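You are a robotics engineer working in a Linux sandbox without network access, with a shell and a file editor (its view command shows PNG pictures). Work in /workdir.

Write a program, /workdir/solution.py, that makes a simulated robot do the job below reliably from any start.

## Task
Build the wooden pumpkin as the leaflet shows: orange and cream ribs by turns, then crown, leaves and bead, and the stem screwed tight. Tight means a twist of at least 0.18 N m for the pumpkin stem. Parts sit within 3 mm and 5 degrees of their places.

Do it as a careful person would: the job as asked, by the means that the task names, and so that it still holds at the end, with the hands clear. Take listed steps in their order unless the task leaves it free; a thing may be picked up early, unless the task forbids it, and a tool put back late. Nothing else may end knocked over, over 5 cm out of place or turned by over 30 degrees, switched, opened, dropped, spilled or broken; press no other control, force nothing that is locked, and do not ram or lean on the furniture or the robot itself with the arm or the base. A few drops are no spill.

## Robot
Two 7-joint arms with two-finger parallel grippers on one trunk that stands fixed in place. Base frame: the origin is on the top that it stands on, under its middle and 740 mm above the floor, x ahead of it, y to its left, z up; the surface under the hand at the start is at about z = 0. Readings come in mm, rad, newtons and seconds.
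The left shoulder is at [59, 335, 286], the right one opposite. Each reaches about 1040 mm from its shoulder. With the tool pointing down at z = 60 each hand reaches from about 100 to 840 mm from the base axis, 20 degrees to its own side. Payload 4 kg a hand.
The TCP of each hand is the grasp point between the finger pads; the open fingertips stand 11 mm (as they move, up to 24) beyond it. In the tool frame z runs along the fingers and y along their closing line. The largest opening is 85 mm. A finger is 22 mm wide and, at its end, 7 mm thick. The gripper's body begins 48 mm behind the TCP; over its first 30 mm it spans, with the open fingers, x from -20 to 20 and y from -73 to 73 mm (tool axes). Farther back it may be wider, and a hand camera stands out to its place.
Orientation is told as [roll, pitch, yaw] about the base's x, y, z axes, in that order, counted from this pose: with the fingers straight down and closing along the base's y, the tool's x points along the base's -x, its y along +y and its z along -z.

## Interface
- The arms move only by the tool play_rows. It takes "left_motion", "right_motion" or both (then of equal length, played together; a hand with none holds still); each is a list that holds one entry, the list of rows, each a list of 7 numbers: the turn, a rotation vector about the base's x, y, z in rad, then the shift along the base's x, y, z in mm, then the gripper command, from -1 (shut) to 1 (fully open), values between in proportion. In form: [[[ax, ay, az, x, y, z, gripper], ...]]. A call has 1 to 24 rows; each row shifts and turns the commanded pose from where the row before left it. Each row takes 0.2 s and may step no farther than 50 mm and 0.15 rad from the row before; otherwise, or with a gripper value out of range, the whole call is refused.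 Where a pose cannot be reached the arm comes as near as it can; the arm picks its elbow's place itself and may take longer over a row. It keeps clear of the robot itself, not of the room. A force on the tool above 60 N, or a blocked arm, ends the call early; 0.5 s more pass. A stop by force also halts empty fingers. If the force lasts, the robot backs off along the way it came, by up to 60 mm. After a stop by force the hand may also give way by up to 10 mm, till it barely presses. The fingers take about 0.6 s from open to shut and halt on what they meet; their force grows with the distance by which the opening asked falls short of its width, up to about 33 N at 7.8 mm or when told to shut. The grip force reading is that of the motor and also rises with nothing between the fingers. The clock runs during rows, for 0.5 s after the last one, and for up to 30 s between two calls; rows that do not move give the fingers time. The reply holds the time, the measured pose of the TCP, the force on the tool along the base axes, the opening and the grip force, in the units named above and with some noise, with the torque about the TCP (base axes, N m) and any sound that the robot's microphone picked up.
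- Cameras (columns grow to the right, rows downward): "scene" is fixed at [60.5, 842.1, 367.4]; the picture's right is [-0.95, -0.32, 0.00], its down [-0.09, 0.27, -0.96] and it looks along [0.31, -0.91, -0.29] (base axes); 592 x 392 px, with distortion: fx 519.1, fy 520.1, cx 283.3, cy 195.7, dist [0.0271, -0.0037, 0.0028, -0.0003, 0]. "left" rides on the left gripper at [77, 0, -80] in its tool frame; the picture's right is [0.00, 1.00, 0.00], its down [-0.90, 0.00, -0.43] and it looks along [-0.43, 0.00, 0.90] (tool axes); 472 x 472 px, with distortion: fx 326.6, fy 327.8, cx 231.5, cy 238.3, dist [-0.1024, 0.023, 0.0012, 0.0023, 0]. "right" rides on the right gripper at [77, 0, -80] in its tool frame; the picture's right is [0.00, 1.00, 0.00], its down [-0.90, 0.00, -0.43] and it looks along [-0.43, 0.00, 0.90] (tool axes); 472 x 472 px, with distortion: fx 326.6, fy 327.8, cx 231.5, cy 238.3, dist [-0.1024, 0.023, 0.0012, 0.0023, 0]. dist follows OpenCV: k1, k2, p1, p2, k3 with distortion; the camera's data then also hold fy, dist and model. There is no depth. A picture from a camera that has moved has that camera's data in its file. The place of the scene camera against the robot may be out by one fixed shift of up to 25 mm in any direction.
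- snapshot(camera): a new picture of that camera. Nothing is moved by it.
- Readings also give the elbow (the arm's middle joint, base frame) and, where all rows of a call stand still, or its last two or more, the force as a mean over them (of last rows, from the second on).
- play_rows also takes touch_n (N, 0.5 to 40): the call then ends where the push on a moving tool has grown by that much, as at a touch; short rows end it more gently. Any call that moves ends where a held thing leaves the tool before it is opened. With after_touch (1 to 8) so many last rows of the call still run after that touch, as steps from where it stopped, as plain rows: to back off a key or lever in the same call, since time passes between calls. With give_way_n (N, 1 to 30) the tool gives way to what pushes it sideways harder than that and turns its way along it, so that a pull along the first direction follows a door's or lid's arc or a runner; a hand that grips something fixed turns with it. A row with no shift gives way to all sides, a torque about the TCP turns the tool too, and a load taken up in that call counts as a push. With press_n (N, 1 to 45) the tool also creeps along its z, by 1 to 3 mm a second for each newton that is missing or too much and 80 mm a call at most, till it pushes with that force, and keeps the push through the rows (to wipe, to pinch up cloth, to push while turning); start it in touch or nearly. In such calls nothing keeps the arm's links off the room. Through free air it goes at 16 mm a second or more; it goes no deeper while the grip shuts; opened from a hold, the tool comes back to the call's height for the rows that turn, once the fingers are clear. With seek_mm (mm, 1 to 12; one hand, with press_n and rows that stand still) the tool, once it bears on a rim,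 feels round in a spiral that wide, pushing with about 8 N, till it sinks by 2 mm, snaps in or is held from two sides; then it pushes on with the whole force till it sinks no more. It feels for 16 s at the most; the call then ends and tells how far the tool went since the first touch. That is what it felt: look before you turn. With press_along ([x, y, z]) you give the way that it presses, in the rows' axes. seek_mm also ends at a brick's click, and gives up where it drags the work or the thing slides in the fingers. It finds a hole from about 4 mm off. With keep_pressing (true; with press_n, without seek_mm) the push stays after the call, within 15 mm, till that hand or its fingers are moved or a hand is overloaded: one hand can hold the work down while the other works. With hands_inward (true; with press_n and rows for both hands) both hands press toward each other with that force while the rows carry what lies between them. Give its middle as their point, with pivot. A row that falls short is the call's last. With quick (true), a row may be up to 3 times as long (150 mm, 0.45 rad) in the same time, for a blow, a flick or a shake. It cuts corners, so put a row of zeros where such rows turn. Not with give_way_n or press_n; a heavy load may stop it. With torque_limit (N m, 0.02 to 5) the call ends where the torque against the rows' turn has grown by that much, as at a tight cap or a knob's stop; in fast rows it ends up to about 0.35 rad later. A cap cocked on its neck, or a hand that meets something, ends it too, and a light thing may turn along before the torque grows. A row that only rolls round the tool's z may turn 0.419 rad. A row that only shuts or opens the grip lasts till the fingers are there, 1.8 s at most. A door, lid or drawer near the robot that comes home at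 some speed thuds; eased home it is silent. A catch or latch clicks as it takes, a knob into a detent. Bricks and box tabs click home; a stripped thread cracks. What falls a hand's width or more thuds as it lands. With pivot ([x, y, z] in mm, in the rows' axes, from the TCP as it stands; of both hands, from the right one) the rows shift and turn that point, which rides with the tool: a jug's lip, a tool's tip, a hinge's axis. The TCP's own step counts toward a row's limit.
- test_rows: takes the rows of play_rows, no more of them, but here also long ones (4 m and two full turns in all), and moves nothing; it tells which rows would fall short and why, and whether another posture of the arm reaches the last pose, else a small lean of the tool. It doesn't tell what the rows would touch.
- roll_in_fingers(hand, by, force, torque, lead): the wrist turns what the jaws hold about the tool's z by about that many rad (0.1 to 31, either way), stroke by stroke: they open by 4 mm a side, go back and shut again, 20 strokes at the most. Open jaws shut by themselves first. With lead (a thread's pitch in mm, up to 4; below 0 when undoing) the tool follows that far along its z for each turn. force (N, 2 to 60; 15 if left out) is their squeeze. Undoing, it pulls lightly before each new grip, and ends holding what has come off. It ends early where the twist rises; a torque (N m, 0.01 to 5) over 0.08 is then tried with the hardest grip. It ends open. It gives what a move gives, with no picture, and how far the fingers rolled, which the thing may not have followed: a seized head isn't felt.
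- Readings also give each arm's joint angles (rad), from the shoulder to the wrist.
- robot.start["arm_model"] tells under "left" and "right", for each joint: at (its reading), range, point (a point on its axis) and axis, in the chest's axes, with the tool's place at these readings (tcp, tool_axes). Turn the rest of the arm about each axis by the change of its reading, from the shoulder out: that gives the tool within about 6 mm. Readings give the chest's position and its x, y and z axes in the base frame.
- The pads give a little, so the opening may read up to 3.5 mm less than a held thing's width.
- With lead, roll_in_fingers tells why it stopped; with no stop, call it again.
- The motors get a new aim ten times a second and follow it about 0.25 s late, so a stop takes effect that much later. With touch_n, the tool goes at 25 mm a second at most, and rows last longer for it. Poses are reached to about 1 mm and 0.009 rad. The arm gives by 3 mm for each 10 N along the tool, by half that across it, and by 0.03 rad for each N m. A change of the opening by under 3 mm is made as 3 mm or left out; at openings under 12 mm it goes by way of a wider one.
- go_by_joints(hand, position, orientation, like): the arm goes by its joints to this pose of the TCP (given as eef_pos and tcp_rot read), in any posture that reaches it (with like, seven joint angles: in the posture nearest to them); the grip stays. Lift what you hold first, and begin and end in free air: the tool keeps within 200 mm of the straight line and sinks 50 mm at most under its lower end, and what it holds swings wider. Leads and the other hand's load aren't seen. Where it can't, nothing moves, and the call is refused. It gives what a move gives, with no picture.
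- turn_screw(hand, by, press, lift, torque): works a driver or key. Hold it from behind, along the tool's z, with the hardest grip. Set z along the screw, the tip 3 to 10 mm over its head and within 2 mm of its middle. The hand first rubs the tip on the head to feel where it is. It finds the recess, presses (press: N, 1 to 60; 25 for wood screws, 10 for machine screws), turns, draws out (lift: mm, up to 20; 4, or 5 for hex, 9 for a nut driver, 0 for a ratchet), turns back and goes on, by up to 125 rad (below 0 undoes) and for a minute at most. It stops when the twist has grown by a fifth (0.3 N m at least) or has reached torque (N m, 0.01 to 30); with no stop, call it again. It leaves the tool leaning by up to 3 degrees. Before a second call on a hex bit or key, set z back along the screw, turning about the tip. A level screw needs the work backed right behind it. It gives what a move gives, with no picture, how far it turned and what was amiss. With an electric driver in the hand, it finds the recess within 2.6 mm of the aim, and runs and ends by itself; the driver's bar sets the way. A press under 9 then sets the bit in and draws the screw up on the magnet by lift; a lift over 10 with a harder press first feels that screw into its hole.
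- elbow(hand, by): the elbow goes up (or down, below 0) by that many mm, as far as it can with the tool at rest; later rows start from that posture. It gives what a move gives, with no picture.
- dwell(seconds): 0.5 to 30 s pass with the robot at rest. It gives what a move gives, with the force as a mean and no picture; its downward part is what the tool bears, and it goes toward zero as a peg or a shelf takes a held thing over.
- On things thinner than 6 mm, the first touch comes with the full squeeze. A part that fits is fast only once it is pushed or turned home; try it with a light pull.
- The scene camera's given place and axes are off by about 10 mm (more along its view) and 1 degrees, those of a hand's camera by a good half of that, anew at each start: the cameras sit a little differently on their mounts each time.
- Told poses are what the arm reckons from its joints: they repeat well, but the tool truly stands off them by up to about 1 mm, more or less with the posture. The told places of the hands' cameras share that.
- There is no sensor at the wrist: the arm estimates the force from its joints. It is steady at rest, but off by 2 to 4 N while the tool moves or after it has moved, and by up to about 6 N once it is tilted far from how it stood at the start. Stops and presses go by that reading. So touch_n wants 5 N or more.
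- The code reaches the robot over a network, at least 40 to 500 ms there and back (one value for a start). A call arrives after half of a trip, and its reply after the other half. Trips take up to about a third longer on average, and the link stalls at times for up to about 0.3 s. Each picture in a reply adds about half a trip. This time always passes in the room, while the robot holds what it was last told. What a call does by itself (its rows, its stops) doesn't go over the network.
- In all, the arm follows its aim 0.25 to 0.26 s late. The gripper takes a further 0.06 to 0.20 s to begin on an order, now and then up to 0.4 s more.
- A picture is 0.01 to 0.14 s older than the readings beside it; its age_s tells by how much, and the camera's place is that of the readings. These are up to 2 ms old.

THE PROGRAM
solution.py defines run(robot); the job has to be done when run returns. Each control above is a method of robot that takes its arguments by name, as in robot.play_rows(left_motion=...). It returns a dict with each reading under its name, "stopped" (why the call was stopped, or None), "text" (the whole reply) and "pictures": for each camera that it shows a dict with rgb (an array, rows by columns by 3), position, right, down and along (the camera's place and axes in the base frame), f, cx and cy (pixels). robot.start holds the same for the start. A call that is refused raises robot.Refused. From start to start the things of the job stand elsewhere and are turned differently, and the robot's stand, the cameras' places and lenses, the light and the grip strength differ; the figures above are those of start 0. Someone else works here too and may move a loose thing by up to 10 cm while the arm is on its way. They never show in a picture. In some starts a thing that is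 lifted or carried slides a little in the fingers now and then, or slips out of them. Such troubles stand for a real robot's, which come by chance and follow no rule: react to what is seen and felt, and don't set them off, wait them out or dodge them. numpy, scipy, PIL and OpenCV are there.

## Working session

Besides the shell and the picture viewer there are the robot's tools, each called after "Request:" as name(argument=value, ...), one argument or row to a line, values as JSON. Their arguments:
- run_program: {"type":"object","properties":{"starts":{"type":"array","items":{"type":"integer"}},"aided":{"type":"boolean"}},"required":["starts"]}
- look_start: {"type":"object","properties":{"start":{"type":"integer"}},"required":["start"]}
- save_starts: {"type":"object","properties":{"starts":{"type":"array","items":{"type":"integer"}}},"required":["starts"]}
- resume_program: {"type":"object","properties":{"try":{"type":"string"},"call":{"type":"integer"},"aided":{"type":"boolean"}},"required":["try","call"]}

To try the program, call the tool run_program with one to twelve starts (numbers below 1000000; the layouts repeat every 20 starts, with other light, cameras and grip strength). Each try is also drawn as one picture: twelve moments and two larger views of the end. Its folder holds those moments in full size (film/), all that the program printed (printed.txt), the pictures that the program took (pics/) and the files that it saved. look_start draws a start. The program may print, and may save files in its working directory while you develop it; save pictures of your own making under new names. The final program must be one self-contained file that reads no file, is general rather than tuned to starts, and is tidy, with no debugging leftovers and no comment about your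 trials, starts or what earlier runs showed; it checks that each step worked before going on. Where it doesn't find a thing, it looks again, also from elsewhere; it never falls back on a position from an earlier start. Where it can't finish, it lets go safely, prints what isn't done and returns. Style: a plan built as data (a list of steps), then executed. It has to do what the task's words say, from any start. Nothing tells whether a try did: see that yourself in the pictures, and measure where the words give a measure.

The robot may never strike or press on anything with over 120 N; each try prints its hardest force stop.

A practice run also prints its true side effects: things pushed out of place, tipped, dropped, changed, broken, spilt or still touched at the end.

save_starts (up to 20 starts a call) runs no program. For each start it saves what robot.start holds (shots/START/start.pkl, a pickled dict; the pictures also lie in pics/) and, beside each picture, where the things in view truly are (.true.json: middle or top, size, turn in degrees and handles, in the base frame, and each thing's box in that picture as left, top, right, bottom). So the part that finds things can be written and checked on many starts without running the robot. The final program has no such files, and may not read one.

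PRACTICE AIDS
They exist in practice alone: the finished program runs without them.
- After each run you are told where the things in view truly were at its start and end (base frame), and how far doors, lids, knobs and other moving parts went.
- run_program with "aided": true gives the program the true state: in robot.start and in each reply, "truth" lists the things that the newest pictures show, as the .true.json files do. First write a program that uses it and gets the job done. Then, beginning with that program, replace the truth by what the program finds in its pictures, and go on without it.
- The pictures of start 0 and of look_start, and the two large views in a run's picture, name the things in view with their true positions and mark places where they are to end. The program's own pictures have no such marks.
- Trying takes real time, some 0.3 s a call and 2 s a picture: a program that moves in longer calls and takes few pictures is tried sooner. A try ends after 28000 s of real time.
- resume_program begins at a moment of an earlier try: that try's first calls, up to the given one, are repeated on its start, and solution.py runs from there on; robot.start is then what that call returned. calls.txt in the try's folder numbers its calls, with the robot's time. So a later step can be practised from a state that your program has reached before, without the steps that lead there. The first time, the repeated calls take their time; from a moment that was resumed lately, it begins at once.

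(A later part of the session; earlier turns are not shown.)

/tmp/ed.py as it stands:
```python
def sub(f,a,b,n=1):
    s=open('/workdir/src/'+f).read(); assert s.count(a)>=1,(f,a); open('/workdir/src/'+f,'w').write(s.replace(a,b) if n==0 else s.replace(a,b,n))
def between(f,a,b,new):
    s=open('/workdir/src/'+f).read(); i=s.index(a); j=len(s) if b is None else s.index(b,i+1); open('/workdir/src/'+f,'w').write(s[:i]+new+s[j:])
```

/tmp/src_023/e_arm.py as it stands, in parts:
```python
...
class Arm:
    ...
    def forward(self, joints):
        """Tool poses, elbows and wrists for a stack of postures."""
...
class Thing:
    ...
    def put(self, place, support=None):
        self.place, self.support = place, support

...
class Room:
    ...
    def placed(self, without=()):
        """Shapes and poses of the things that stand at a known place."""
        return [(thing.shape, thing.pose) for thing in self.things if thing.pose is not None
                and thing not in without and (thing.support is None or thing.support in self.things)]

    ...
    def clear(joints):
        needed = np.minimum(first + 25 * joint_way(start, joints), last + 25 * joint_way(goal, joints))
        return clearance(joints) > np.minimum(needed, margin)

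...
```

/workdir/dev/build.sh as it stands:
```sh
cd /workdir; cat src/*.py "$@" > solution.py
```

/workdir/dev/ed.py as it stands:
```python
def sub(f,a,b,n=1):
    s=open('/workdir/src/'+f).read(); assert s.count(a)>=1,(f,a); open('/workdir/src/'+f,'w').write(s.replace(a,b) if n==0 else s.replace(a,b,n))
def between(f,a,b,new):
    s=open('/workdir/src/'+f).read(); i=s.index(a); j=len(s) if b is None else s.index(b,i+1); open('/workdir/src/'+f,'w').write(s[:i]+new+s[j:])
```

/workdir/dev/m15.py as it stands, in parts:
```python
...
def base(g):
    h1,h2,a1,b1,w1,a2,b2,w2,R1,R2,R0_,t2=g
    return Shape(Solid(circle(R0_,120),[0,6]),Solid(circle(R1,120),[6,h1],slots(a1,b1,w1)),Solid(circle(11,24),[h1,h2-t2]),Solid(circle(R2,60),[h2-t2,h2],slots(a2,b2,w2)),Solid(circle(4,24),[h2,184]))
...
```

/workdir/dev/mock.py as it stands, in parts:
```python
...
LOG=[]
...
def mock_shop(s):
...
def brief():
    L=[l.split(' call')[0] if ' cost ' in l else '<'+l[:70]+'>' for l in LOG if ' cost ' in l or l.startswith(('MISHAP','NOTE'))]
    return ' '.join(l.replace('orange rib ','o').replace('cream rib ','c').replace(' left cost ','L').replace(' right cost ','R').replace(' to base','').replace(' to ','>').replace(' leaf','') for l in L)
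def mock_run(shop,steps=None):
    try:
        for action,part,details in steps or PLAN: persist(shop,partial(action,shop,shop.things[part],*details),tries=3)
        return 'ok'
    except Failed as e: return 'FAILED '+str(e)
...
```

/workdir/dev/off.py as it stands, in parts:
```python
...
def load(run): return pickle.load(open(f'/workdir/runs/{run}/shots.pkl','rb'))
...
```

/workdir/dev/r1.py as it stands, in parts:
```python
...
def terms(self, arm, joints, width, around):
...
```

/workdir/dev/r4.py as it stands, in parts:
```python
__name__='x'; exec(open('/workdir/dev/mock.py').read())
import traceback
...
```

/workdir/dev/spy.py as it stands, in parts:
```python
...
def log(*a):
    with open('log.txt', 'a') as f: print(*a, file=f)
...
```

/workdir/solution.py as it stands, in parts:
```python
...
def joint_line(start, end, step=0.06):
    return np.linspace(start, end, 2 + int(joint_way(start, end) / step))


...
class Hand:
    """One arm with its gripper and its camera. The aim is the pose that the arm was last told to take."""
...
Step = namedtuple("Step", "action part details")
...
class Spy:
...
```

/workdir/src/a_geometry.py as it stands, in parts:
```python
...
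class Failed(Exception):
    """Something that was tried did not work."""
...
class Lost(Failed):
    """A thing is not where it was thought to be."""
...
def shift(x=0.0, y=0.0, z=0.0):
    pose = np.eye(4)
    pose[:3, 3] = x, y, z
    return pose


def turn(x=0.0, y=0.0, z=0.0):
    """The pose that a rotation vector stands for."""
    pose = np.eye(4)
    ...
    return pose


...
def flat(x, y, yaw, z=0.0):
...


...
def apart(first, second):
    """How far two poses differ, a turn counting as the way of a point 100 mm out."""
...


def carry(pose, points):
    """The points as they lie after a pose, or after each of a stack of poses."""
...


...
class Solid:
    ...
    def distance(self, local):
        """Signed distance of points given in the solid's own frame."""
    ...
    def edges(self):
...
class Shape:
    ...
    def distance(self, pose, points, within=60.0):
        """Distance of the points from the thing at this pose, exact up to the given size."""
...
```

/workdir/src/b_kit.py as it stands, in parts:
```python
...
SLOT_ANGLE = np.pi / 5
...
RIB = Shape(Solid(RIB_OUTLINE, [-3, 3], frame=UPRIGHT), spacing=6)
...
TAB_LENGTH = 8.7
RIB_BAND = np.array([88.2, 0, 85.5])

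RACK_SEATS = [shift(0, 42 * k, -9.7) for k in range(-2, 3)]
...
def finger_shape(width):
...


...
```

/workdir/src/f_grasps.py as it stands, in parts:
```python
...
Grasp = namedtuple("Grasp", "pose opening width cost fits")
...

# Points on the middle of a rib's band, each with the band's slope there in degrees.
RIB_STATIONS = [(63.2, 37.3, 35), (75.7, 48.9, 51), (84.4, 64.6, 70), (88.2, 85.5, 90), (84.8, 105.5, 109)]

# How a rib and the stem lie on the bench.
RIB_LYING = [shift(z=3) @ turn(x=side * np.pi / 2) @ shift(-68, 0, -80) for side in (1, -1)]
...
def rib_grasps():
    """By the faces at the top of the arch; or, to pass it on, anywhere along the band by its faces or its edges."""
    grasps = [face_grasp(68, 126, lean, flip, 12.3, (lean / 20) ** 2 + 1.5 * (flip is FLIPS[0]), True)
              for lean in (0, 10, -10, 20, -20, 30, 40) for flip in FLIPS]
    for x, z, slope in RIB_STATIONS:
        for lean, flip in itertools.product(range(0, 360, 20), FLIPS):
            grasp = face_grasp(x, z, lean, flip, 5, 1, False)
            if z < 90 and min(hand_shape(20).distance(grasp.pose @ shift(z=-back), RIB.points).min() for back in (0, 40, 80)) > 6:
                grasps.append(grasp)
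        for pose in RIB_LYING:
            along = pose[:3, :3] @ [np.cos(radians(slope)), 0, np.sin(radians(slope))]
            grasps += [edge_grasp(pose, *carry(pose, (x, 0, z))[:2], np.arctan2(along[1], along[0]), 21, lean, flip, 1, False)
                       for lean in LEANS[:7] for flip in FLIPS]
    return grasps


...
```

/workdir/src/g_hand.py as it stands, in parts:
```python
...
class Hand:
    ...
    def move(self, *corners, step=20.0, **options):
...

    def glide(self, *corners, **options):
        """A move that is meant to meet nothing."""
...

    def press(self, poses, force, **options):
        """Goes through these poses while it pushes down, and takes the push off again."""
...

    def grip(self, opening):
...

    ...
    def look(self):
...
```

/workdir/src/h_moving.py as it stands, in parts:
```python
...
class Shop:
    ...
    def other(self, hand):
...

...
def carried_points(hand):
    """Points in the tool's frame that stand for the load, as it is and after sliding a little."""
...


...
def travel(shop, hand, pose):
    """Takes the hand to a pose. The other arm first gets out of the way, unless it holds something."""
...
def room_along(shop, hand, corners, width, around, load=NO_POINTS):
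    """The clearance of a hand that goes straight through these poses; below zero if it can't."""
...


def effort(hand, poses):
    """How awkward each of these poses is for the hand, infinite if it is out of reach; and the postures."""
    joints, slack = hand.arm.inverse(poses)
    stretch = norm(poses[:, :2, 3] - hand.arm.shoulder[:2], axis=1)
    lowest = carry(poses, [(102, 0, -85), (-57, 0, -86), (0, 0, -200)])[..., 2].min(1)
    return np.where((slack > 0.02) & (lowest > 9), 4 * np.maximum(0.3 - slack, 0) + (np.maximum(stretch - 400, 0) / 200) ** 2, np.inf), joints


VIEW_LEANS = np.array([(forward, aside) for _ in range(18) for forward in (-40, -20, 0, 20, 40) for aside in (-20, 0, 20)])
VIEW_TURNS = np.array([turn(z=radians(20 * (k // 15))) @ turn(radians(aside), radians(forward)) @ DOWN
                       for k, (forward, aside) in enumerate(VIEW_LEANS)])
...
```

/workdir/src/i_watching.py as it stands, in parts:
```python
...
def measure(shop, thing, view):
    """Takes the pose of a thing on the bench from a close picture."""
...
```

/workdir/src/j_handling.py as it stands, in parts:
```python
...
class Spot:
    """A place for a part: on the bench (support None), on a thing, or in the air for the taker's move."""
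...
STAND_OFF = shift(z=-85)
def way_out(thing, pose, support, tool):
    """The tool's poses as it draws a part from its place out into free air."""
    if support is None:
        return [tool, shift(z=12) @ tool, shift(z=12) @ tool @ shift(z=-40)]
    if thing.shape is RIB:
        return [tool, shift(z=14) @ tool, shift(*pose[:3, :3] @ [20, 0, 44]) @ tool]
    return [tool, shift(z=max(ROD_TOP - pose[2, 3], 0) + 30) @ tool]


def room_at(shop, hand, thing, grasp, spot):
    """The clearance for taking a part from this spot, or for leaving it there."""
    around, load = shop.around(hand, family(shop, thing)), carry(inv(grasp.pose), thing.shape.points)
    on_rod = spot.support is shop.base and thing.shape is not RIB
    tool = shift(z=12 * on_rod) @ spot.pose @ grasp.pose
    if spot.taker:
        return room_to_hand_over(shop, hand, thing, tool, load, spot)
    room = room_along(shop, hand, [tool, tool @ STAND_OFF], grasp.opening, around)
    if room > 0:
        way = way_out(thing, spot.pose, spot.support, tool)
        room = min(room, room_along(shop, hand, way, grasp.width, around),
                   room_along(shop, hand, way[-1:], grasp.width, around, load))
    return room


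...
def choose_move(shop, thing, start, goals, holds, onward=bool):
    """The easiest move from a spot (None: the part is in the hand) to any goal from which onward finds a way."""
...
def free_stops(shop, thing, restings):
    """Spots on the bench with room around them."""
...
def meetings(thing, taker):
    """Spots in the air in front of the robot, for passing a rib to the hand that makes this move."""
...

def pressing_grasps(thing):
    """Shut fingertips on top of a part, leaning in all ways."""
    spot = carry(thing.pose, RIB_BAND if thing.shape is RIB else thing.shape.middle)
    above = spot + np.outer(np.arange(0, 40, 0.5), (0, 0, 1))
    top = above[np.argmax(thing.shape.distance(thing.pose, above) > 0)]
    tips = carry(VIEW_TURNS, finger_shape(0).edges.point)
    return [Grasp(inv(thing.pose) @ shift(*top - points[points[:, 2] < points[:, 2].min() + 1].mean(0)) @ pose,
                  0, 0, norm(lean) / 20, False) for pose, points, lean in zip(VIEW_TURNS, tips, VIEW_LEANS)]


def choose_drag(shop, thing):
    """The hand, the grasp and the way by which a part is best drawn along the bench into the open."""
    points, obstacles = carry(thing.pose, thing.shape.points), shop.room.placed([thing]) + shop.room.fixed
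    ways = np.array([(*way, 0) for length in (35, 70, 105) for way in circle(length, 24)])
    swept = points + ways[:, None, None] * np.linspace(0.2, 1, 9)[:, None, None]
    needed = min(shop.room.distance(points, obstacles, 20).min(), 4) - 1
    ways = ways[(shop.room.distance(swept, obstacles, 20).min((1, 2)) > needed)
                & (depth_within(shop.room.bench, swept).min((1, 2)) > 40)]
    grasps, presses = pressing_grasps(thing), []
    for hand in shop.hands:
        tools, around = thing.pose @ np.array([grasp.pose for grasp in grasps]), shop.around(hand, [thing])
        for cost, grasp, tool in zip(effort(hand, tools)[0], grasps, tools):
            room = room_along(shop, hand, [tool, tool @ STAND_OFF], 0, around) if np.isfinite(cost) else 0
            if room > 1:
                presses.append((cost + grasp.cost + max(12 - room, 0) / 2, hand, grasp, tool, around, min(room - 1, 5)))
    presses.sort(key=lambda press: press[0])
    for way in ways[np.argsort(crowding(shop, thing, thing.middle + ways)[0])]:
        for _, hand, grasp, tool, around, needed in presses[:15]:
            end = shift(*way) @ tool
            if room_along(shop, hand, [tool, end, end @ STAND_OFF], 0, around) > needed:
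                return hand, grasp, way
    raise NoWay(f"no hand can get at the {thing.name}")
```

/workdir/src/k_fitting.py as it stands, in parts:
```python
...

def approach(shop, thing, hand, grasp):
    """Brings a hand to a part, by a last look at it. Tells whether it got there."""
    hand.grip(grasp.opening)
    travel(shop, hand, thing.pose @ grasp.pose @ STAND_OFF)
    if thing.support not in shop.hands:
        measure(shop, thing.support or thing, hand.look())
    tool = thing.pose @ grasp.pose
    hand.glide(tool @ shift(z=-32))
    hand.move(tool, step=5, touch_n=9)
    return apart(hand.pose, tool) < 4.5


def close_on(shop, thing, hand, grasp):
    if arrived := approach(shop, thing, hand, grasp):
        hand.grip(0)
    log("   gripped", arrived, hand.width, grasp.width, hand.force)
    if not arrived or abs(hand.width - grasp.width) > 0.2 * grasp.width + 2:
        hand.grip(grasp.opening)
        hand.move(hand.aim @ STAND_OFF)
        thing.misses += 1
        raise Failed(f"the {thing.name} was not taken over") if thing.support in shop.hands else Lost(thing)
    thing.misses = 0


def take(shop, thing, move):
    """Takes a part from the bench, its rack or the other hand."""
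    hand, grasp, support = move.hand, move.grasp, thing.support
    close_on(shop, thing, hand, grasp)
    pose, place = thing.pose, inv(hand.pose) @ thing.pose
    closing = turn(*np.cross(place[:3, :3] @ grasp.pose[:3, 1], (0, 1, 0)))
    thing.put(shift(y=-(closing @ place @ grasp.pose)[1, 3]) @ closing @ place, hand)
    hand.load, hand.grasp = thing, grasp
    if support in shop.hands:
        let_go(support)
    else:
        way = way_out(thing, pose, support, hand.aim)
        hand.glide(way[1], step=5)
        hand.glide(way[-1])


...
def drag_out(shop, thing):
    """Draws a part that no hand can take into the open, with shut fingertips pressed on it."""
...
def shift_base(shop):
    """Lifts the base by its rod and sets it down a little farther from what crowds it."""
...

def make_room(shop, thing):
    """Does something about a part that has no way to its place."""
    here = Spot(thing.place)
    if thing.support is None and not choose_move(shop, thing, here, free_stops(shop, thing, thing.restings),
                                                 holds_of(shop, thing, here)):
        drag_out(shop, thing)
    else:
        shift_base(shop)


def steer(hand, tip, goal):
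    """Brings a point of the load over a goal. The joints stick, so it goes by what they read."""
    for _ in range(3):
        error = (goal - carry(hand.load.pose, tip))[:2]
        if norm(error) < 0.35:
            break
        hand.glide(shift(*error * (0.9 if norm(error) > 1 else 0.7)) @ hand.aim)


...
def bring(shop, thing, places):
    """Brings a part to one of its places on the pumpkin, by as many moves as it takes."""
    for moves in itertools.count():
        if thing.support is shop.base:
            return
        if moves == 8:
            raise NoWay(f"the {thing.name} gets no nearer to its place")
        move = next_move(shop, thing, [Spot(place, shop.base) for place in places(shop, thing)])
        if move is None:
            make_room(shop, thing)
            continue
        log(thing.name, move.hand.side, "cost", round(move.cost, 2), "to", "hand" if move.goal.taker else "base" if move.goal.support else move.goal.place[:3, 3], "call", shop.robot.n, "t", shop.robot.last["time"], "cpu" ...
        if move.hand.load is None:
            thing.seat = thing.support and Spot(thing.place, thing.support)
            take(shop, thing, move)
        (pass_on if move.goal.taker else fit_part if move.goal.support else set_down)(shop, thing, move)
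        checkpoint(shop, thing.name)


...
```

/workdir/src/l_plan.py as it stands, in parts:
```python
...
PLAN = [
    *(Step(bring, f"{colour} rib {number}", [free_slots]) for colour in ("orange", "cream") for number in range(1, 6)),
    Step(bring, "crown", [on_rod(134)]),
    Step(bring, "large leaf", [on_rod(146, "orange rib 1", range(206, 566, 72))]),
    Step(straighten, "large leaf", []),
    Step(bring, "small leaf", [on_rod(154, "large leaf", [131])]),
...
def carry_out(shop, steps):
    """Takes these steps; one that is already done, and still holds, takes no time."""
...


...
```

```bash
cd /workdir; cat > /tmp/e5.py <<'EOF'
exec(open('/workdir/dev/ed.py').read())
between('j_handling.py','def last_move','def pressing_grasps','''def hand_over(shop, rib, start, endings):
    """The best move that passes a rib, held lower down, to the other hand for one of these last moves."""
    moves = [choose_move(shop, rib, start, meetings(rib, ending), [(giver, [grasp for grasp in grasps if not grasp.fits])])
             for giver, grasps in holds_of(shop, rib, start) for ending in endings if ending.hand is not giver]
    return min(filter(None, moves), key=lambda move: move.cost, default=None)


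def next_move(shop, thing, goals):
    """The next move toward a part's goals, or None: straight there if it can be, else by the other hand or by stops."""
    here = None if thing.support in shop.hands else Spot(thing.place, thing.support)
    if move := choose_move(shop, thing, here, goals, holds_of(shop, thing, here)):
        return move
    endings = list(filter(None, (choose_move(shop, thing, None, goals, [(hand, thing.grasps)]) for hand in shop.hands)))
    stops = free_stops(shop, thing, thing.restings)

    @lru_cache(maxsize=None)
    def first_move(start, stops_left):
        holds = holds_of(shop, thing, start)
        if stops_left:
            return choose_move(shop, thing, start, stops, holds, lambda stop: first_move(stop, stops_left - 1))
        return hand_over(shop, thing, start, endings) if thing.shape is RIB else choose_move(shop, thing, start, goals, holds)

    return (first_move(here, 0) or first_move(here, 1) or first_move(here, 2)) if endings else None


''')
EOF
python /tmp/e5.py
cat > dev/mock2.py <<'EOF'
# fallen ribs (rocker, flat, anywhere) -> can the planner finish?
__name__='x'; exec(open('/workdir/dev/mock.py').read())
ROCKER=turn(y=radians(86)); ROCKER=shift(z=-carry(ROCKER,RIB.edges.point)[:,2].min())@shift(*-carry(ROCKER,RIB.middle)[:2])@ROCKER
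mode=sys.argv[1]
for s in map(int,sys.argv[2:]):
  rng=np.random.default_rng(s)
  for rep in range(2):
    LOG.clear(); shop=mock_shop(s); n=int(rng.integers(0,10)); names=[st.part for st in PLAN[:10]]
    for k,nm in enumerate(names[:n]): shop.things[nm].put(turn(z=((2*k+(k>4))%10)*SLOT_ANGLE),shop.base); shop.things[nm].seat=Spot(shop.things[nm].place,shop.base)
    t=shop.things[names[n]]; a,b=t.middle,shop.base.middle
    while True:
        p=a+(b-a)*rng.uniform()+rng.normal(size=3)*80; P=flat(*p[:2],rng.uniform(0,7))@(ROCKER if mode=='r' else RIB_LYING[rng.integers(2)])
        pts=carry(P,RIB.points)
        if shop.room.distance(pts,shop.room.placed([t])+shop.room.fixed,30).min()>1: break
    t.put(P); t0=time.time(); d=shop.room.distance(pts,shop.room.placed([t])+shop.room.fixed,90).min()
    res=mock_run(shop,[PLAN[n]]); print(s,n,p[:2].round(),'gap',round(d),res,round(time.time()-t0),'s |',brief(),flush=True)
EOF
export OMP_NUM_THREADS=1; (timeout 550 python dev/mock2.py r 0 1 2 3 4 5 6 7 8 9 10 11 > /tmp/o0 2>&1 &  timeout 550 python dev/mock2.py f 8 9 10 11 12 13 14 15 16 17 18 19 > /tmp/o1 2>&1; wait); cat /tmp/o0 /tmp/o1 | cut -c1-260
```

```text
0 8 [ 307. -131.] gap 26 ok 5 s | <NOTE drag c4 right 1.41 [90.93 52.5   0.  ] call 0> c4R1.26>hand c4L1.07
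0 6 [ 156. -201.] gap 10 ok 5 s | <NOTE drag c2 left 1.0 [-60.62  35.     0.  ] call 0> c2L1.76>hand c2R0.99
1 4 [217. -40.] gap 12 ok 1 s | o5L1.38>hand o5R2.44
1 5 [215. -69.] gap 25 ok 1 s | c1L1.43>hand c1R1.04
2 8 [ 339. -105.] gap 21 ok 1 s | c4L1.69>hand c4R1.39
2 2 [282. 194.] gap 23 ok 1 s | o3L2.58>hand o3R1.3
3 8 [ 213. -241.] gap 8 ok 5 s | <NOTE drag c4 right 2.24 [101.42  27.18   0.  ] call 0> c4R1.35>hand c4L0.97
3 0 [188.  54.] gap 13 ok 1 s | o1R4.74>hand o1L0.94
4 7 [349. -53.] gap 26 ok 1 s | c3L1.53>hand c3R0.97
4 9 [ 192. -162.] gap 50 FAILED the cream rib 5 gets no nearer to its place 24 s | <NOTE drag c5 left 0.0 [101.42  27.18   0.  ] call 0> <NOTE drag c5 left 0.0 [49.5 49.5  0. ] call 0> <NOTE drag c5 right 0.0 [18.12 67.61  0.  ] call 0> <NOTE drag c5 right 0.0
5 6 [240. 214.] gap 2 ok 4 s | <NOTE drag c2 right 0.0 [-101.42  -27.18    0.  ] call 0> c2R1.94>hand c2L1.14
5 8 [157. 245.] gap 22 ok 5 s | <NOTE drag c4 right 1.0 [-74.25 -74.25   0.  ] call 0> c4R1.74>hand c4L1.17
6 4 [489. -80.] gap 21 ok 6 s | <NOTE drag o5 left 1.0 [  0. 105.   0.] call 0> o5L2.16>hand o5R1.04
6 5 [513.  -9.] gap 24 ok 2 s | c1L3.21>hand c1R1.0
7 9 [ 437. -515.] gap 9 ok 1 s | c5R2.26>hand c5L4.19
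7 6 [ 223. -512.] gap 28 ok 1 s | c2R2.15>hand c2L3.69
8 7 [143. 240.] gap 10 ok 6 s | <NOTE drag c3 left 1.41 [-52.5  -90.93   0.  ] call 0> c3R2.16>hand c3L1.52
8 3 [434. 399.] gap 19 ok 1 s | o4L1.33>hand o4R3.29
9 4 [369. 723.] gap 90 ok 1 s | o5L1.79>hand o5R4.02
9 8 [104. 476.] gap 46 ok 1 s | c4L3.91>hand c4R2.89
10 7 [153. -18.] gap 5 ok 1 s | c3L4.39>hand c3R2.42
10 9 [317. 174.] gap 17 ok 7 s | <NOTE drag c5 left 2.0 [ 18.12 -67.61   0.  ] call 0> c5R2.44>hand c5L1.28
11 1 [315. 131.] gap 31 ok 0 s | o2L1.25>hand o2R1.02
11 1 [270. 158.] gap 64 ok 0 s | o2L1.23>hand o2R1.02
8 7 [204. 163.] gap 17 FAILED no hand can get at the cream rib 3 6 s | <MISHAP NoWay('no hand can get at the c3') call 0>
8 3 [307. 439.] gap 23 ok 3 s | o4L2.83>hand o4R3.27
9 4 [585. 598.] gap 65 ok 2 s | o5L2.11>hand o5R3.92
9 9 [301. 159.] gap 10 ok 1 s | c5L1.75>hand c5R2.88
10 7 [308. 113.] gap 23 ok 1 s | c3L2.1>hand c3R2.56
10 9 [360. 117.] gap 23 ok 2 s | c5L2.88>hand c5R8.97
11 1 [315. 131.] gap 30 ok 1 s | o2L1.6>hand o2R1.15
11 5 [269. -55.] gap 12 ok 8 s | <NOTE drag c1 left 0.0 [33.81 -9.06  0.  ] call 0> c1L1.76>hand c1R1.11
12 6 [ 218. -275.] gap 16 FAILED no hand can get at the cream rib 2 5 s | <MISHAP NoWay('no hand can get at the c2') call 0>
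12 5 [ 422. -156.] gap 9 ok 2 s | c1R7.44>hand c1L1.92
13 8 [307. 195.] gap 43 ok 1 s | c4L2.63>hand c4R3.38
13 8 [322. 145.] gap 8 ok 1 s | c4L1.92>hand c4R3.36
14 1 [124. -38.] gap 21 ok 1 s | o2L1.58>hand o2R1.04
14 0 [184. 184.] gap 27 ok 1 s | o1R2.45>hand o1L1.07
15 9 [ 325. -423.] gap 47 ok 10 s | c5R6.95>[ 480. -168.    3.] c5L2.53>hand c5R1.33
15 9 [ 556. -258.] gap 20 ok 1 s | c5R7.06>[503.28 -81.11   3.  ] c5L2.78>hand c5R1.03
16 5 [411. 219.] gap 32 ok 1 s | c1L1.62>hand c1R1.7
16 2 [220. 470.] gap 5 ok 1 s | o3L3.53>hand o3R1.8
17 7 [113. -37.] gap 27 ok 3 s | c3L2.02>hand c3R2.32
17 2 [457. 362.] gap 36 ok 1 s | o3L1.66>hand o3R1.99
18 8 [217. 212.] gap 6 ok 7 s | <NOTE drag c4 right 0.0 [-18.12  67.61   0.  ] call 0> c4R3.22>hand c4L0.98
18 2 [325. 412.] gap 18 ok 1 s | o3L2.22>hand o3R2.53
19 5 [ 557. -115.] gap 25 ok 11 s | c1L10.0>[ 368.89 -353.28    3.  ] c1R3.58>hand c1L1.32
19 3 [302.  23.] gap 59 ok 1 s | o4L2.0>hand o4R1.76
```

```bash
cd /workdir; cat dev/top.py; cat dev/r6.py | head -30
```

```text
__name__='x'; exec(open('/workdir/dev/mock.py').read())
def top(shop,centre=(300,0),half=750,size=470,extra=()):
    im=np.full((size,size,3),255,np.uint8); k=size/(2*half)
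    def px(p): return np.int32(np.round(np.c_[size/2-(p[:,1]-centre[1])*k,size/2-(p[:,0]-centre[0])*k]))
    cv2.polylines(im,[px(shop.room.bench)],True,(0,150,0))
    for shape,pose in shop.room.fixed+shop.room.placed()+list(extra):
        for s in shape.solids:
            c=carry(pose,s.corners)
            if c[:,2].min()<700: cv2.polylines(im,[cv2.convexHull(px(c))],True,(0,0,0) if c[:,2].max()>20 else (0,0,255))
    for n,t in shop.things.items():
        if t.pose is not None and 'rib' not in n: cv2.putText(im,n[:7],tuple(int(a) for a in px(t.middle[None])[0]+(4,12)),0,.35,(255,0,0))
    return im
if len(sys.argv)>1 and sys.argv[0].endswith('top.py'):
    ims=[]
    for s in map(int,sys.argv[1:]):
        im=top(mock_shop(s)); cv2.putText(im,str(s),(5,20),0,.7,(0,0,0)); ims.append(im)
    cv2.imwrite('/tmp/a.png',tile(ims,4))
__name__='x'; exec(open('/workdir/dev/data.py').read())
src=open('/workdir/src/e_arm.py').read(); a=src.index('    def clearance'); b=src.index('def joint_way')
exec('class R2(Room):\n'+src[a:b].replace('def clearance','def terms').replace('return np.min([room.reshape(len(joints), -1).min(1) for room in rooms], 0)','return np.array([room.reshape(len(joints), -1).min(1) for room in rooms])'))
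print('floor hand-thing hand-trunk hand-ownarm link-thing link-trunk stray hand-other link-other')
shop,S=state_of('023_start179',355); t=shop.things['cream rib 5']; hand=t.support
m=next_move(shop,t,[Spot(p,shop.base) for p in free_slots(shop,t)]); seat=m.goal.pose
hover=way_out(t,seat,shop.base,seat@inv(t.place))[-1]; above=shift(z=ROD_TOP+20-carry(hover@t.place,t.shape.points)[:,2].min())@hover
print(room_along(shop, hand, [above], hand.width, shop.around(hand), carried_points(hand)))
ar=shop.around(hand,posture=shop.other(hand).posture); load=carried_points(hand)
J=hand.arm.inverse(np.array([hand.pose,hover,above]))[0]; print(J,hover[:3,3],above[:3,3]); print(R2.terms(shop.room,hand.arm,J,hand.width,ar,load).T.round())
for g in J[1:]:
  print(shop.room.clearance(hand.arm,joint_line(J[0],g,0.2),hand.width,ar,load).round())
  cl=partial(shop.room.clearance,hand.arm,width=hand.width,around=ar,load=load)
  print([free_way(hand.arm,J[0],g,cl,m) is not None for m in (20,11,5)], free_way(hand.arm,J[0],hand.rest,cl,5) is not None, free_way(hand.arm,hand.rest,g,cl,5) is not None, hand.rest)
```

```bash
cd /workdir; cat > /tmp/e6.py <<'EOF'
exec(open('/workdir/dev/ed.py').read())
between('f_grasps.py','# Points on the middle of','# How a rib and the stem lie','''# Points on the middle of a rib's band, each with the band's slope there in degrees and its width.
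RIB_STATIONS = [(50, 28.5, 8, 25), (63.2, 37.3, 35, 21), (75.7, 48.9, 51, 21), (84.4, 64.6, 70, 21), (88.2, 85.5, 90, 21),
                (84.8, 105.5, 109, 21), (25.1, 123.7, 0, 21)]

''')
sub('f_grasps.py','for x, z, slope in RIB_STATIONS','for x, z, slope, width in RIB_STATIONS')
sub('f_grasps.py','if z < 90 and min(','if min(')
sub('f_grasps.py','np.arctan2(along[1], along[0]), 21, lean','np.arctan2(along[1], along[0]), width, lean')
sub('b_kit.py','RIB_BAND = np.array([88.2, 0, 85.5])\n','')
between('j_handling.py','def hand_over','    """The best move that passes','''def last_moves(shop, thing, goals):
    """For each hand that has one, the best way to fit a part, if it could hold it as it liked."""
    return list(filter(None, (choose_move(shop, thing, None, goals, [(hand, thing.grasps)]) for hand in shop.hands)))


def hand_over(shop, rib, start, endings):
''')
sub('j_handling.py','''    endings = list(filter(None, (choose_move(shop, thing, None, goals, [(hand, thing.grasps)]) for hand in shop.hands)))
    stops = free_stops(shop, thing, thing.restings)
''','''    endings, stops = last_moves(shop, thing, goals), free_stops(shop, thing, thing.restings)
''')
between('j_handling.py','def pressing_grasps','def choose_drag','''def pressing_grasps(thing):
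    """Shut fingertips on top of a part, leaning in all ways: on its middle, or anywhere along a rib."""
    spots = [(x, 0, z) for x, z, *_ in RIB_STATIONS] if thing.shape is RIB else [thing.shape.middle]
    tips = [points[points[:, 2] < points[:, 2].min() + 1].mean(0) for points in carry(VIEW_TURNS, finger_shape(0).edges.point)]
    grasps = []
    for spot in carry(thing.pose, spots):
        above = spot + np.outer(np.arange(0, 40, 0.5), (0, 0, 1))
        top = above[np.argmax(thing.shape.distance(thing.pose, above) > 0)]
        grasps += [Grasp(inv(thing.pose) @ shift(*top - tip) @ pose, 0, 0, norm(lean) / 20 + norm(spot - thing.middle) / 30, False)
                   for pose, tip, lean in zip(VIEW_TURNS, tips, VIEW_LEANS)]
    return grasps


''')
between('j_handling.py','    grasps, presses = pressing_grasps','    for way in ways[np','''    grasps, options, presses = pressing_grasps(thing), [], []
    tools = thing.pose @ np.array([grasp.pose for grasp in grasps])
    for hand in shop.hands:
        around = shop.around(hand, [thing])
        options += [(cost + grasp.cost, hand, grasp, tool, around)
                    for cost, grasp, tool in zip(effort(hand, tools)[0], grasps, tools) if np.isfinite(cost)]
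    for cost, hand, grasp, tool, around in sorted(options, key=lambda option: option[0]):
        if len(presses) < 80 and (room := room_along(shop, hand, [tool, tool @ STAND_OFF], 0, around)) > 1:
            presses.append((cost + max(12 - room, 0) / 2, hand, grasp, tool, around, min(room - 1, 5)))
    presses.sort(key=lambda press: press[0])
''')
sub('j_handling.py','in presses[:15]','in presses[:25]')
between('k_fitting.py','def make_room','def steer','''def make_room(shop, thing, goals):
    """Does something about a part that has no way to its place."""
    if thing.support is None and last_moves(shop, thing, goals):
        with suppress(NoWay):
            return drag_out(shop, thing)
    return shift_base(shop)


''')
sub('k_fitting.py','''        move = next_move(shop, thing, [Spot(place, shop.base) for place in places(shop, thing)])
        if move is None:
            make_room(shop, thing)
''','''        goals = [Spot(place, shop.base) for place in places(shop, thing)]
        move = next_move(shop, thing, goals)
        if move is None:
            make_room(shop, thing, goals)
''')
EOF
python /tmp/e6.py; sed -i 's/for rep in range(2)/for rep in range(3)/' dev/mock2.py
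export OMP_NUM_THREADS=1; (timeout 570 python dev/mock2.py r 0 1 2 3 4 5 6 7 8 9 10 11 12 13 > /tmp/o0 2>&1 &  timeout 570 python dev/mock2.py f 8 9 10 11 12 13 14 15 16 17 18 19 0 1 2 3 4 5 > /tmp/o1 2>&1; wait); wc -l /tmp/o0 /tmp/o1; cat /tmp/o0 /tmp/o1 | grep -E "NOTE|FAIL|rror|\]c|>\[" | cut -c1-260
```

```text
  42 /tmp/o0
  54 /tmp/o1
  96 total
0 6 [ 156. -201.] gap 10 ok 6 s | <NOTE drag c2 left 1.83 [-90.93  52.5    0.  ] call 0> c2L1.47>hand c2R0.97
3 8 [ 213. -241.] gap 8 ok 5 s | <NOTE drag c4 left 1.83 [90.93 52.5   0.  ] call 0> c4R1.93>hand c4L1.23
4 9 [ 192. -162.] gap 50 ok 1 s | <NOTE shift base left [42.  0.  0.] call 0> c5L1.66>hand c5R1.22
5 6 [240. 214.] gap 2 FAILED the left hand has no clear way 48 s | c2L5.97>[ 432. -230.    3.] <MISHAP NoWay('the left hand has no clear way') call 0>
8 7 [143. 240.] gap 10 ok 13 s | <NOTE drag c3 right 2.03 [ -27.18 -101.42    0.  ] call 0> c3R1.42>hand c3L1.52
10 9 [317. 174.] gap 17 ok 5 s | <NOTE drag c5 right 1.71 [ 18.12 -67.61   0.  ] call 0> c5R1.7>hand c5L0.96
8 7 [204. 163.] gap 17 FAILED the right hand has no clear way 9 s | c3R7.71>hand <MISHAP NoWay('the right hand has no clear way') call 0>
8 6 [190. 141.] gap 5 ok 10 s | <NOTE drag c2 right 1.03 [-101.42   27.18    0.  ] call 0> c2R1.44>hand c2L1.6
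12 6 [ 218. -275.] gap 16 ok 19 s | <NOTE drag c2 left 2.71 [-74.25  74.25   0.  ] call 0> c2L1.73>hand c2R0.99
12 5 [ 177. -266.] gap 36 ok 7 s | c1L5.08>[585.28 301.11   3.  ] c1L1.68>hand c1R1.0
15 9 [ 325. -423.] gap 47 ok 15 s | c5R6.6>[ 503.28 -118.89    3.  ] c5L2.53>hand c5R1.33
15 8 [ 344. -387.] gap 7 ok 11 s | <NOTE drag c4 right 2.83 [-74.25 -74.25   0.  ] call 0> c4L10.09>hand c4R1.01
18 8 [217. 212.] gap 6 ok 18 s | <NOTE drag c4 right 1.05 [-18.12  67.61   0.  ] call 0> c4R2.39>hand c4L1.27
19 5 [ 557. -115.] gap 25 ok 12 s | c1L10.0>[ 368.89 -353.28    3.  ] c1R3.5>hand c1L1.34
5 6 [254. 133.] gap 7 ok 23 s | <NOTE drag c2 left 3.24 [-17.5   30.31   0.  ] call 0> c2R7.68>hand c2L1.2
5 8 [143. 324.] gap 4 ok 12 s | <NOTE drag c4 right 2.42 [ 18.12 -67.61   0.  ] call 0> c4R2.11>hand c4L1.2
```

```bash
cd /workdir; cat > /tmp/t4.py <<'EOF'
import sys; sys.argv=['x','r']
exec(open('/workdir/dev/mock2.py').read())
src=open('/workdir/src/e_arm.py').read(); a=src.index('    def clearance'); b=src.index('def joint_way')
exec('class R2(Room):\n'+src[a:b].replace('def clearance','def terms').replace('return np.min([room.reshape(len(joints), -1).min(1) for room in rooms], 0)','return np.array([room.reshape(len(joints), -1).min(1) for room in rooms])'))
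print('floor hand-thing hand-trunk hand-ownarm link-thing link-trunk stray hand-other link-other')
_go=go
def go(shop,hand,goal):
    try: _go(shop,hand,goal)
    except NoWay:
        ar=shop.around(hand,posture=shop.other(hand).posture); J=np.array([hand.posture,goal]); print(hand.side,hand.load and hand.load.name,J,hand.arm.forward(J)[0][:,:3,2:].transpose(0,2,1).reshape(2,6)); print(R2.terms(shop.room,hand.arm,J,hand.width,ar,carried_points(hand)).T.round()); raise
for s,mode in ((5,'r'),(8,'f')):
    rng=np.random.default_rng(s)
    LOG.clear(); shop=mock_shop(s); n=int(rng.integers(0,10)); names=[st.part for st in PLAN[:10]]
    for k,nm in enumerate(names[:n]): shop.things[nm].put(turn(z=((2*k+(k>4))%10)*SLOT_ANGLE),shop.base); shop.things[nm].seat=Spot(shop.things[nm].place,shop.base)
    t=shop.things[names[n]]; a,b=t.middle,shop.base.middle
    while True:
        p=a+(b-a)*rng.uniform()+rng.normal(size=3)*80; P=flat(*p[:2],rng.uniform(0,7))@(ROCKER if mode=='r' else RIB_LYING[rng.integers(2)])
        pts=carry(P,RIB.points)
        if shop.room.distance(pts,shop.room.placed([t])+shop.room.fixed,30).min()>1: break
    t.put(P); print(mock_run(shop,[PLAN[n]]),brief())
EOF
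export OMP_NUM_THREADS=1; timeout 500 python /tmp/t4.py
```

```text
floor hand-thing hand-trunk hand-ownarm link-thing link-trunk stray hand-other link-other
left None [[ 1.05 -0.1  -0.    1.56 -0.    1.68  1.57]
 [-2.76  1.43  0.    2.25  0.6   1.12  2.78]] [[ -0.    -0.    -1.   195.05 563.69 430.  ]
 [  0.99  -0.15  -0.   127.72 187.89  75.55]]
[[396. 278. 180. 172. 184.  97. 600. 729. 442.]
 [  9.  50.   6.  90.  12.  38. 758. 447. 476.]]
FAILED the left hand has no clear way c2L5.97>[ 432. -230.    3.] <MISHAP NoWay('the left hand has no clear way') call 0>
right cream rib 3 [[ 1.44  0.61  0.    1.88 -0.14  0.5   0.5 ]
 [ 1.39 -0.22 -0.    2.16 -0.7   0.63  1.98]] [[  0.09   0.15  -0.98 143.77 145.6   77.39]
 [  0.48   0.52  -0.71 245.77  27.96 365.98]]
[[ 50.   2.  34. 294. 220.  79. 474.  82. 102.]
 [290. 163.  38. 222. 273.  49. 615. 229. 279.]]
FAILED the right hand has no clear way c3R7.71>hand <MISHAP NoWay('the right hand has no clear way') call 0>
```

```bash
cd /workdir; cat > /tmp/e7.py <<'EOF'
exec(open('/workdir/dev/ed.py').read())
sub('j_handling.py','''        return [tool, shift(z=12) @ tool, shift(z=12) @ tool @ shift(z=-40)]''','''        return [tool, *(shift(z=12) @ tool @ shift(z=-back) for back in (0, 40, 95)[:2 + (thing.shape is RIB)])]''')
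sub('j_handling.py','room_along(shop, hand, way[-1:], grasp.width, around, load))','room_along(shop, hand, way[2:] or way[1:], grasp.width, around, load))')
sub('h_moving.py','''    return np.where((slack > 0.02) & (lowest > 9), 4 * np.maximum(0.3 - slack, 0) + (np.maximum(stretch - 400, 0) / 200) ** 2, np.inf), joints''','''    cost = 4 * np.maximum(0.3 - slack, 0) + (np.maximum(stretch - 400, 0) / 200) ** 2 + 12 * np.maximum(np.abs(joints[:, 0]) - 2.1, 0)
    return np.where((slack > 0.02) & (lowest > 9), cost, np.inf), joints''')
between('k_fitting.py','def approach','def take','''def approach(shop, thing, hand, grasp):
    """Brings a hand to a part, by a last look at it. Tells whether it got there."""
    thing.misses += 1
    hand.grip(grasp.opening)
    travel(shop, hand, thing.pose @ grasp.pose @ STAND_OFF)
    if thing.support not in shop.hands:
        measure(shop, thing.support or thing, hand.look())
    tool = thing.pose @ grasp.pose
    hand.glide(tool @ shift(z=-32))
    hand.move(tool, step=5, touch_n=9)
    return apart(hand.pose, tool) < 4.5


def close_on(shop, thing, hand, grasp):
    if arrived := approach(shop, thing, hand, grasp):
        hand.grip(0)
    log("   gripped", arrived, hand.width, grasp.width, hand.force)
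    if not arrived or abs(hand.width - grasp.width) > 0.2 * grasp.width + 2:
        hand.grip(grasp.opening)
        hand.move(hand.aim @ STAND_OFF)
        raise Failed(f"the {thing.name} was not taken over") if thing.support in shop.hands else Lost(thing)
    thing.misses = 0


''')
sub('k_fitting.py','''    thing.misses += 1
    hand.grip(grasp.opening)
    travel(shop, hand, thing.pose @ grasp.pose @ STAND_OFF)
    if thing.support not in shop.hands:
        measure(shop, thing.support or thing, hand.look())
''','''    thing.misses += 1
    hand.grip(grasp.opening)
    travel(shop, hand, thing.pose @ grasp.pose @ STAND_OFF)
    if thing.support not in shop.hands:
        measure(shop, thing.support or thing, hand.look())
''')
EOF
python /tmp/e7.py; grep -n "misses" src/*.py
```

```text
src/e_arm.py:72:        self.misses = 0
src/j_handling.py:48:    return room_at(shop, hand, thing, grasp, start) - 4 * thing.misses * (start.place is thing.pose)
src/k_fitting.py:7:    thing.misses += 1
src/k_fitting.py:26:    thing.misses = 0
src/k_fitting.py:54:    if not check_hold(shop, hand, hand.look()) or edge_on(hand) or thing.misses:
src/k_fitting.py:77:    thing.misses = 0
```

```bash
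cd /workdir; cat > /tmp/e8.py <<'EOF'
exec(open('/workdir/dev/ed.py').read())
sub('k_fitting.py','''    thing.misses += 1
    hand.grip(grasp.opening)
    travel(shop, hand, thing.pose @ grasp.pose @ STAND_OFF)
''','''    hand.grip(grasp.opening)
    try:
        travel(shop, hand, thing.pose @ grasp.pose @ STAND_OFF)
    except NoWay:
        thing.misses += 1
        raise
''')
sub('k_fitting.py','''        hand.move(hand.aim @ STAND_OFF)
        raise Failed(f"the {thing.name} was not''','''        hand.move(hand.aim @ STAND_OFF)
        thing.misses += 1
        raise Failed(f"the {thing.name} was not''')
EOF
python /tmp/e8.py
cat > dev/drop.py <<'EOF'


# ---- dev only: drops parts on purpose, short plan
_follow, _dropped = Hand.follow, {}
_rng = np.random.default_rng()
def follow(self, way):
    thing = self.load
    if thing and _dropped.get(thing.name, 0) < DROP_TIMES.get(thing.name, 1) and self.robot.may_drop:
        line = np.vstack([joint_line(a, b, 0.05) for a, b in zip(way, way[1:])])
        if len(line) > 8:
            k = int(_rng.integers(1, len(line) - 4)); _dropped[thing.name] = _dropped.get(thing.name, 0) + 1
            keep = lambda l: [l[0], *l[1:-1:4], l[-1]]
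            _follow(self, keep(line[:k + 1]))
            log("NOTE DROP", thing.name, thing.middle, "call", self.robot.n)
            self.opening = self.width + 14; _follow(self, keep(line[k:k + 5])); self.grip(0)
            return None
    return _follow(self, way)
Hand.follow = follow
Spy.may_drop = True
DROP_TIMES = {}
EOF
cat > dev/short.py <<'EOF'


PLAN = [Step(bring, n, [free_slots]) for n in ("orange rib 1", "cream rib 1", "orange rib 2", "cream rib 2", "orange rib 3", "cream rib 3")]
EOF
export OMP_NUM_THREADS=1; (timeout 570 python dev/mock2.py r 5 8 12 > /tmp/o0 2>&1 &  timeout 570 python dev/mock2.py f 8 12 15 5 > /tmp/o1 2>&1; wait);  cat /tmp/o0 /tmp/o1 | grep -E "NOTE|FAIL|rror|\]c|>\[" | cut -c1-260; python -m pyflakes solution.py 2>&1 | head -3
```

```text
5 6 [240. 214.] gap 2 FAILED the left hand has no clear way 51 s | c2L13.43>[ 432. -230.    3.] <MISHAP NoWay('the left hand has no clear way') call 0>
8 7 [143. 240.] gap 10 ok 12 s | <NOTE drag c3 right 2.03 [ -27.18 -101.42    0.  ] call 0> c3R1.42>hand c3L1.52
8 7 [204. 163.] gap 17 ok 22 s | <NOTE drag c3 right 1.83 [-105.    0.    0.] call 0> c3R1.54>hand c3L1.49
8 6 [190. 141.] gap 5 ok 10 s | <NOTE drag c2 right 1.03 [-101.42   27.18    0.  ] call 0> c2R1.44>hand c2L1.6
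12 6 [ 218. -275.] gap 16 ok 20 s | <NOTE drag c2 left 2.71 [-74.25  74.25   0.  ] call 0> c2L1.73>hand c2R0.99
12 5 [ 177. -266.] gap 36 ok 7 s | c1L5.08>[585.28 301.11   3.  ] c1L1.68>hand c1R1.0
15 9 [ 325. -423.] gap 47 ok 3 s | c5R6.6>[ 503.28 -118.89    3.  ] c5L2.53>hand c5R1.33
15 8 [ 344. -387.] gap 7 ok 11 s | <NOTE drag c4 right 2.83 [-74.25 -74.25   0.  ] call 0> c4L10.09>hand c4R1.01
5 6 [254. 133.] gap 7 ok 24 s | <NOTE drag c2 left 3.24 [-17.5   30.31   0.  ] call 0> c2R7.68>hand c2L1.2
5 8 [143. 324.] gap 4 ok 13 s | <NOTE drag c4 right 2.42 [ 18.12 -67.61   0.  ] call 0> c4R2.11>hand c4L1.2
python3.13: No module named pyflakes
```

```bash
cd /workdir; sh dev/build.sh dev/spy.py dev/drop.py dev/short.py; python -c "import ast;ast.parse(open('solution.py').read())"; rm -rf /tmp/src_024; cp -r src /tmp/src_024
```

```text
(no output)
```

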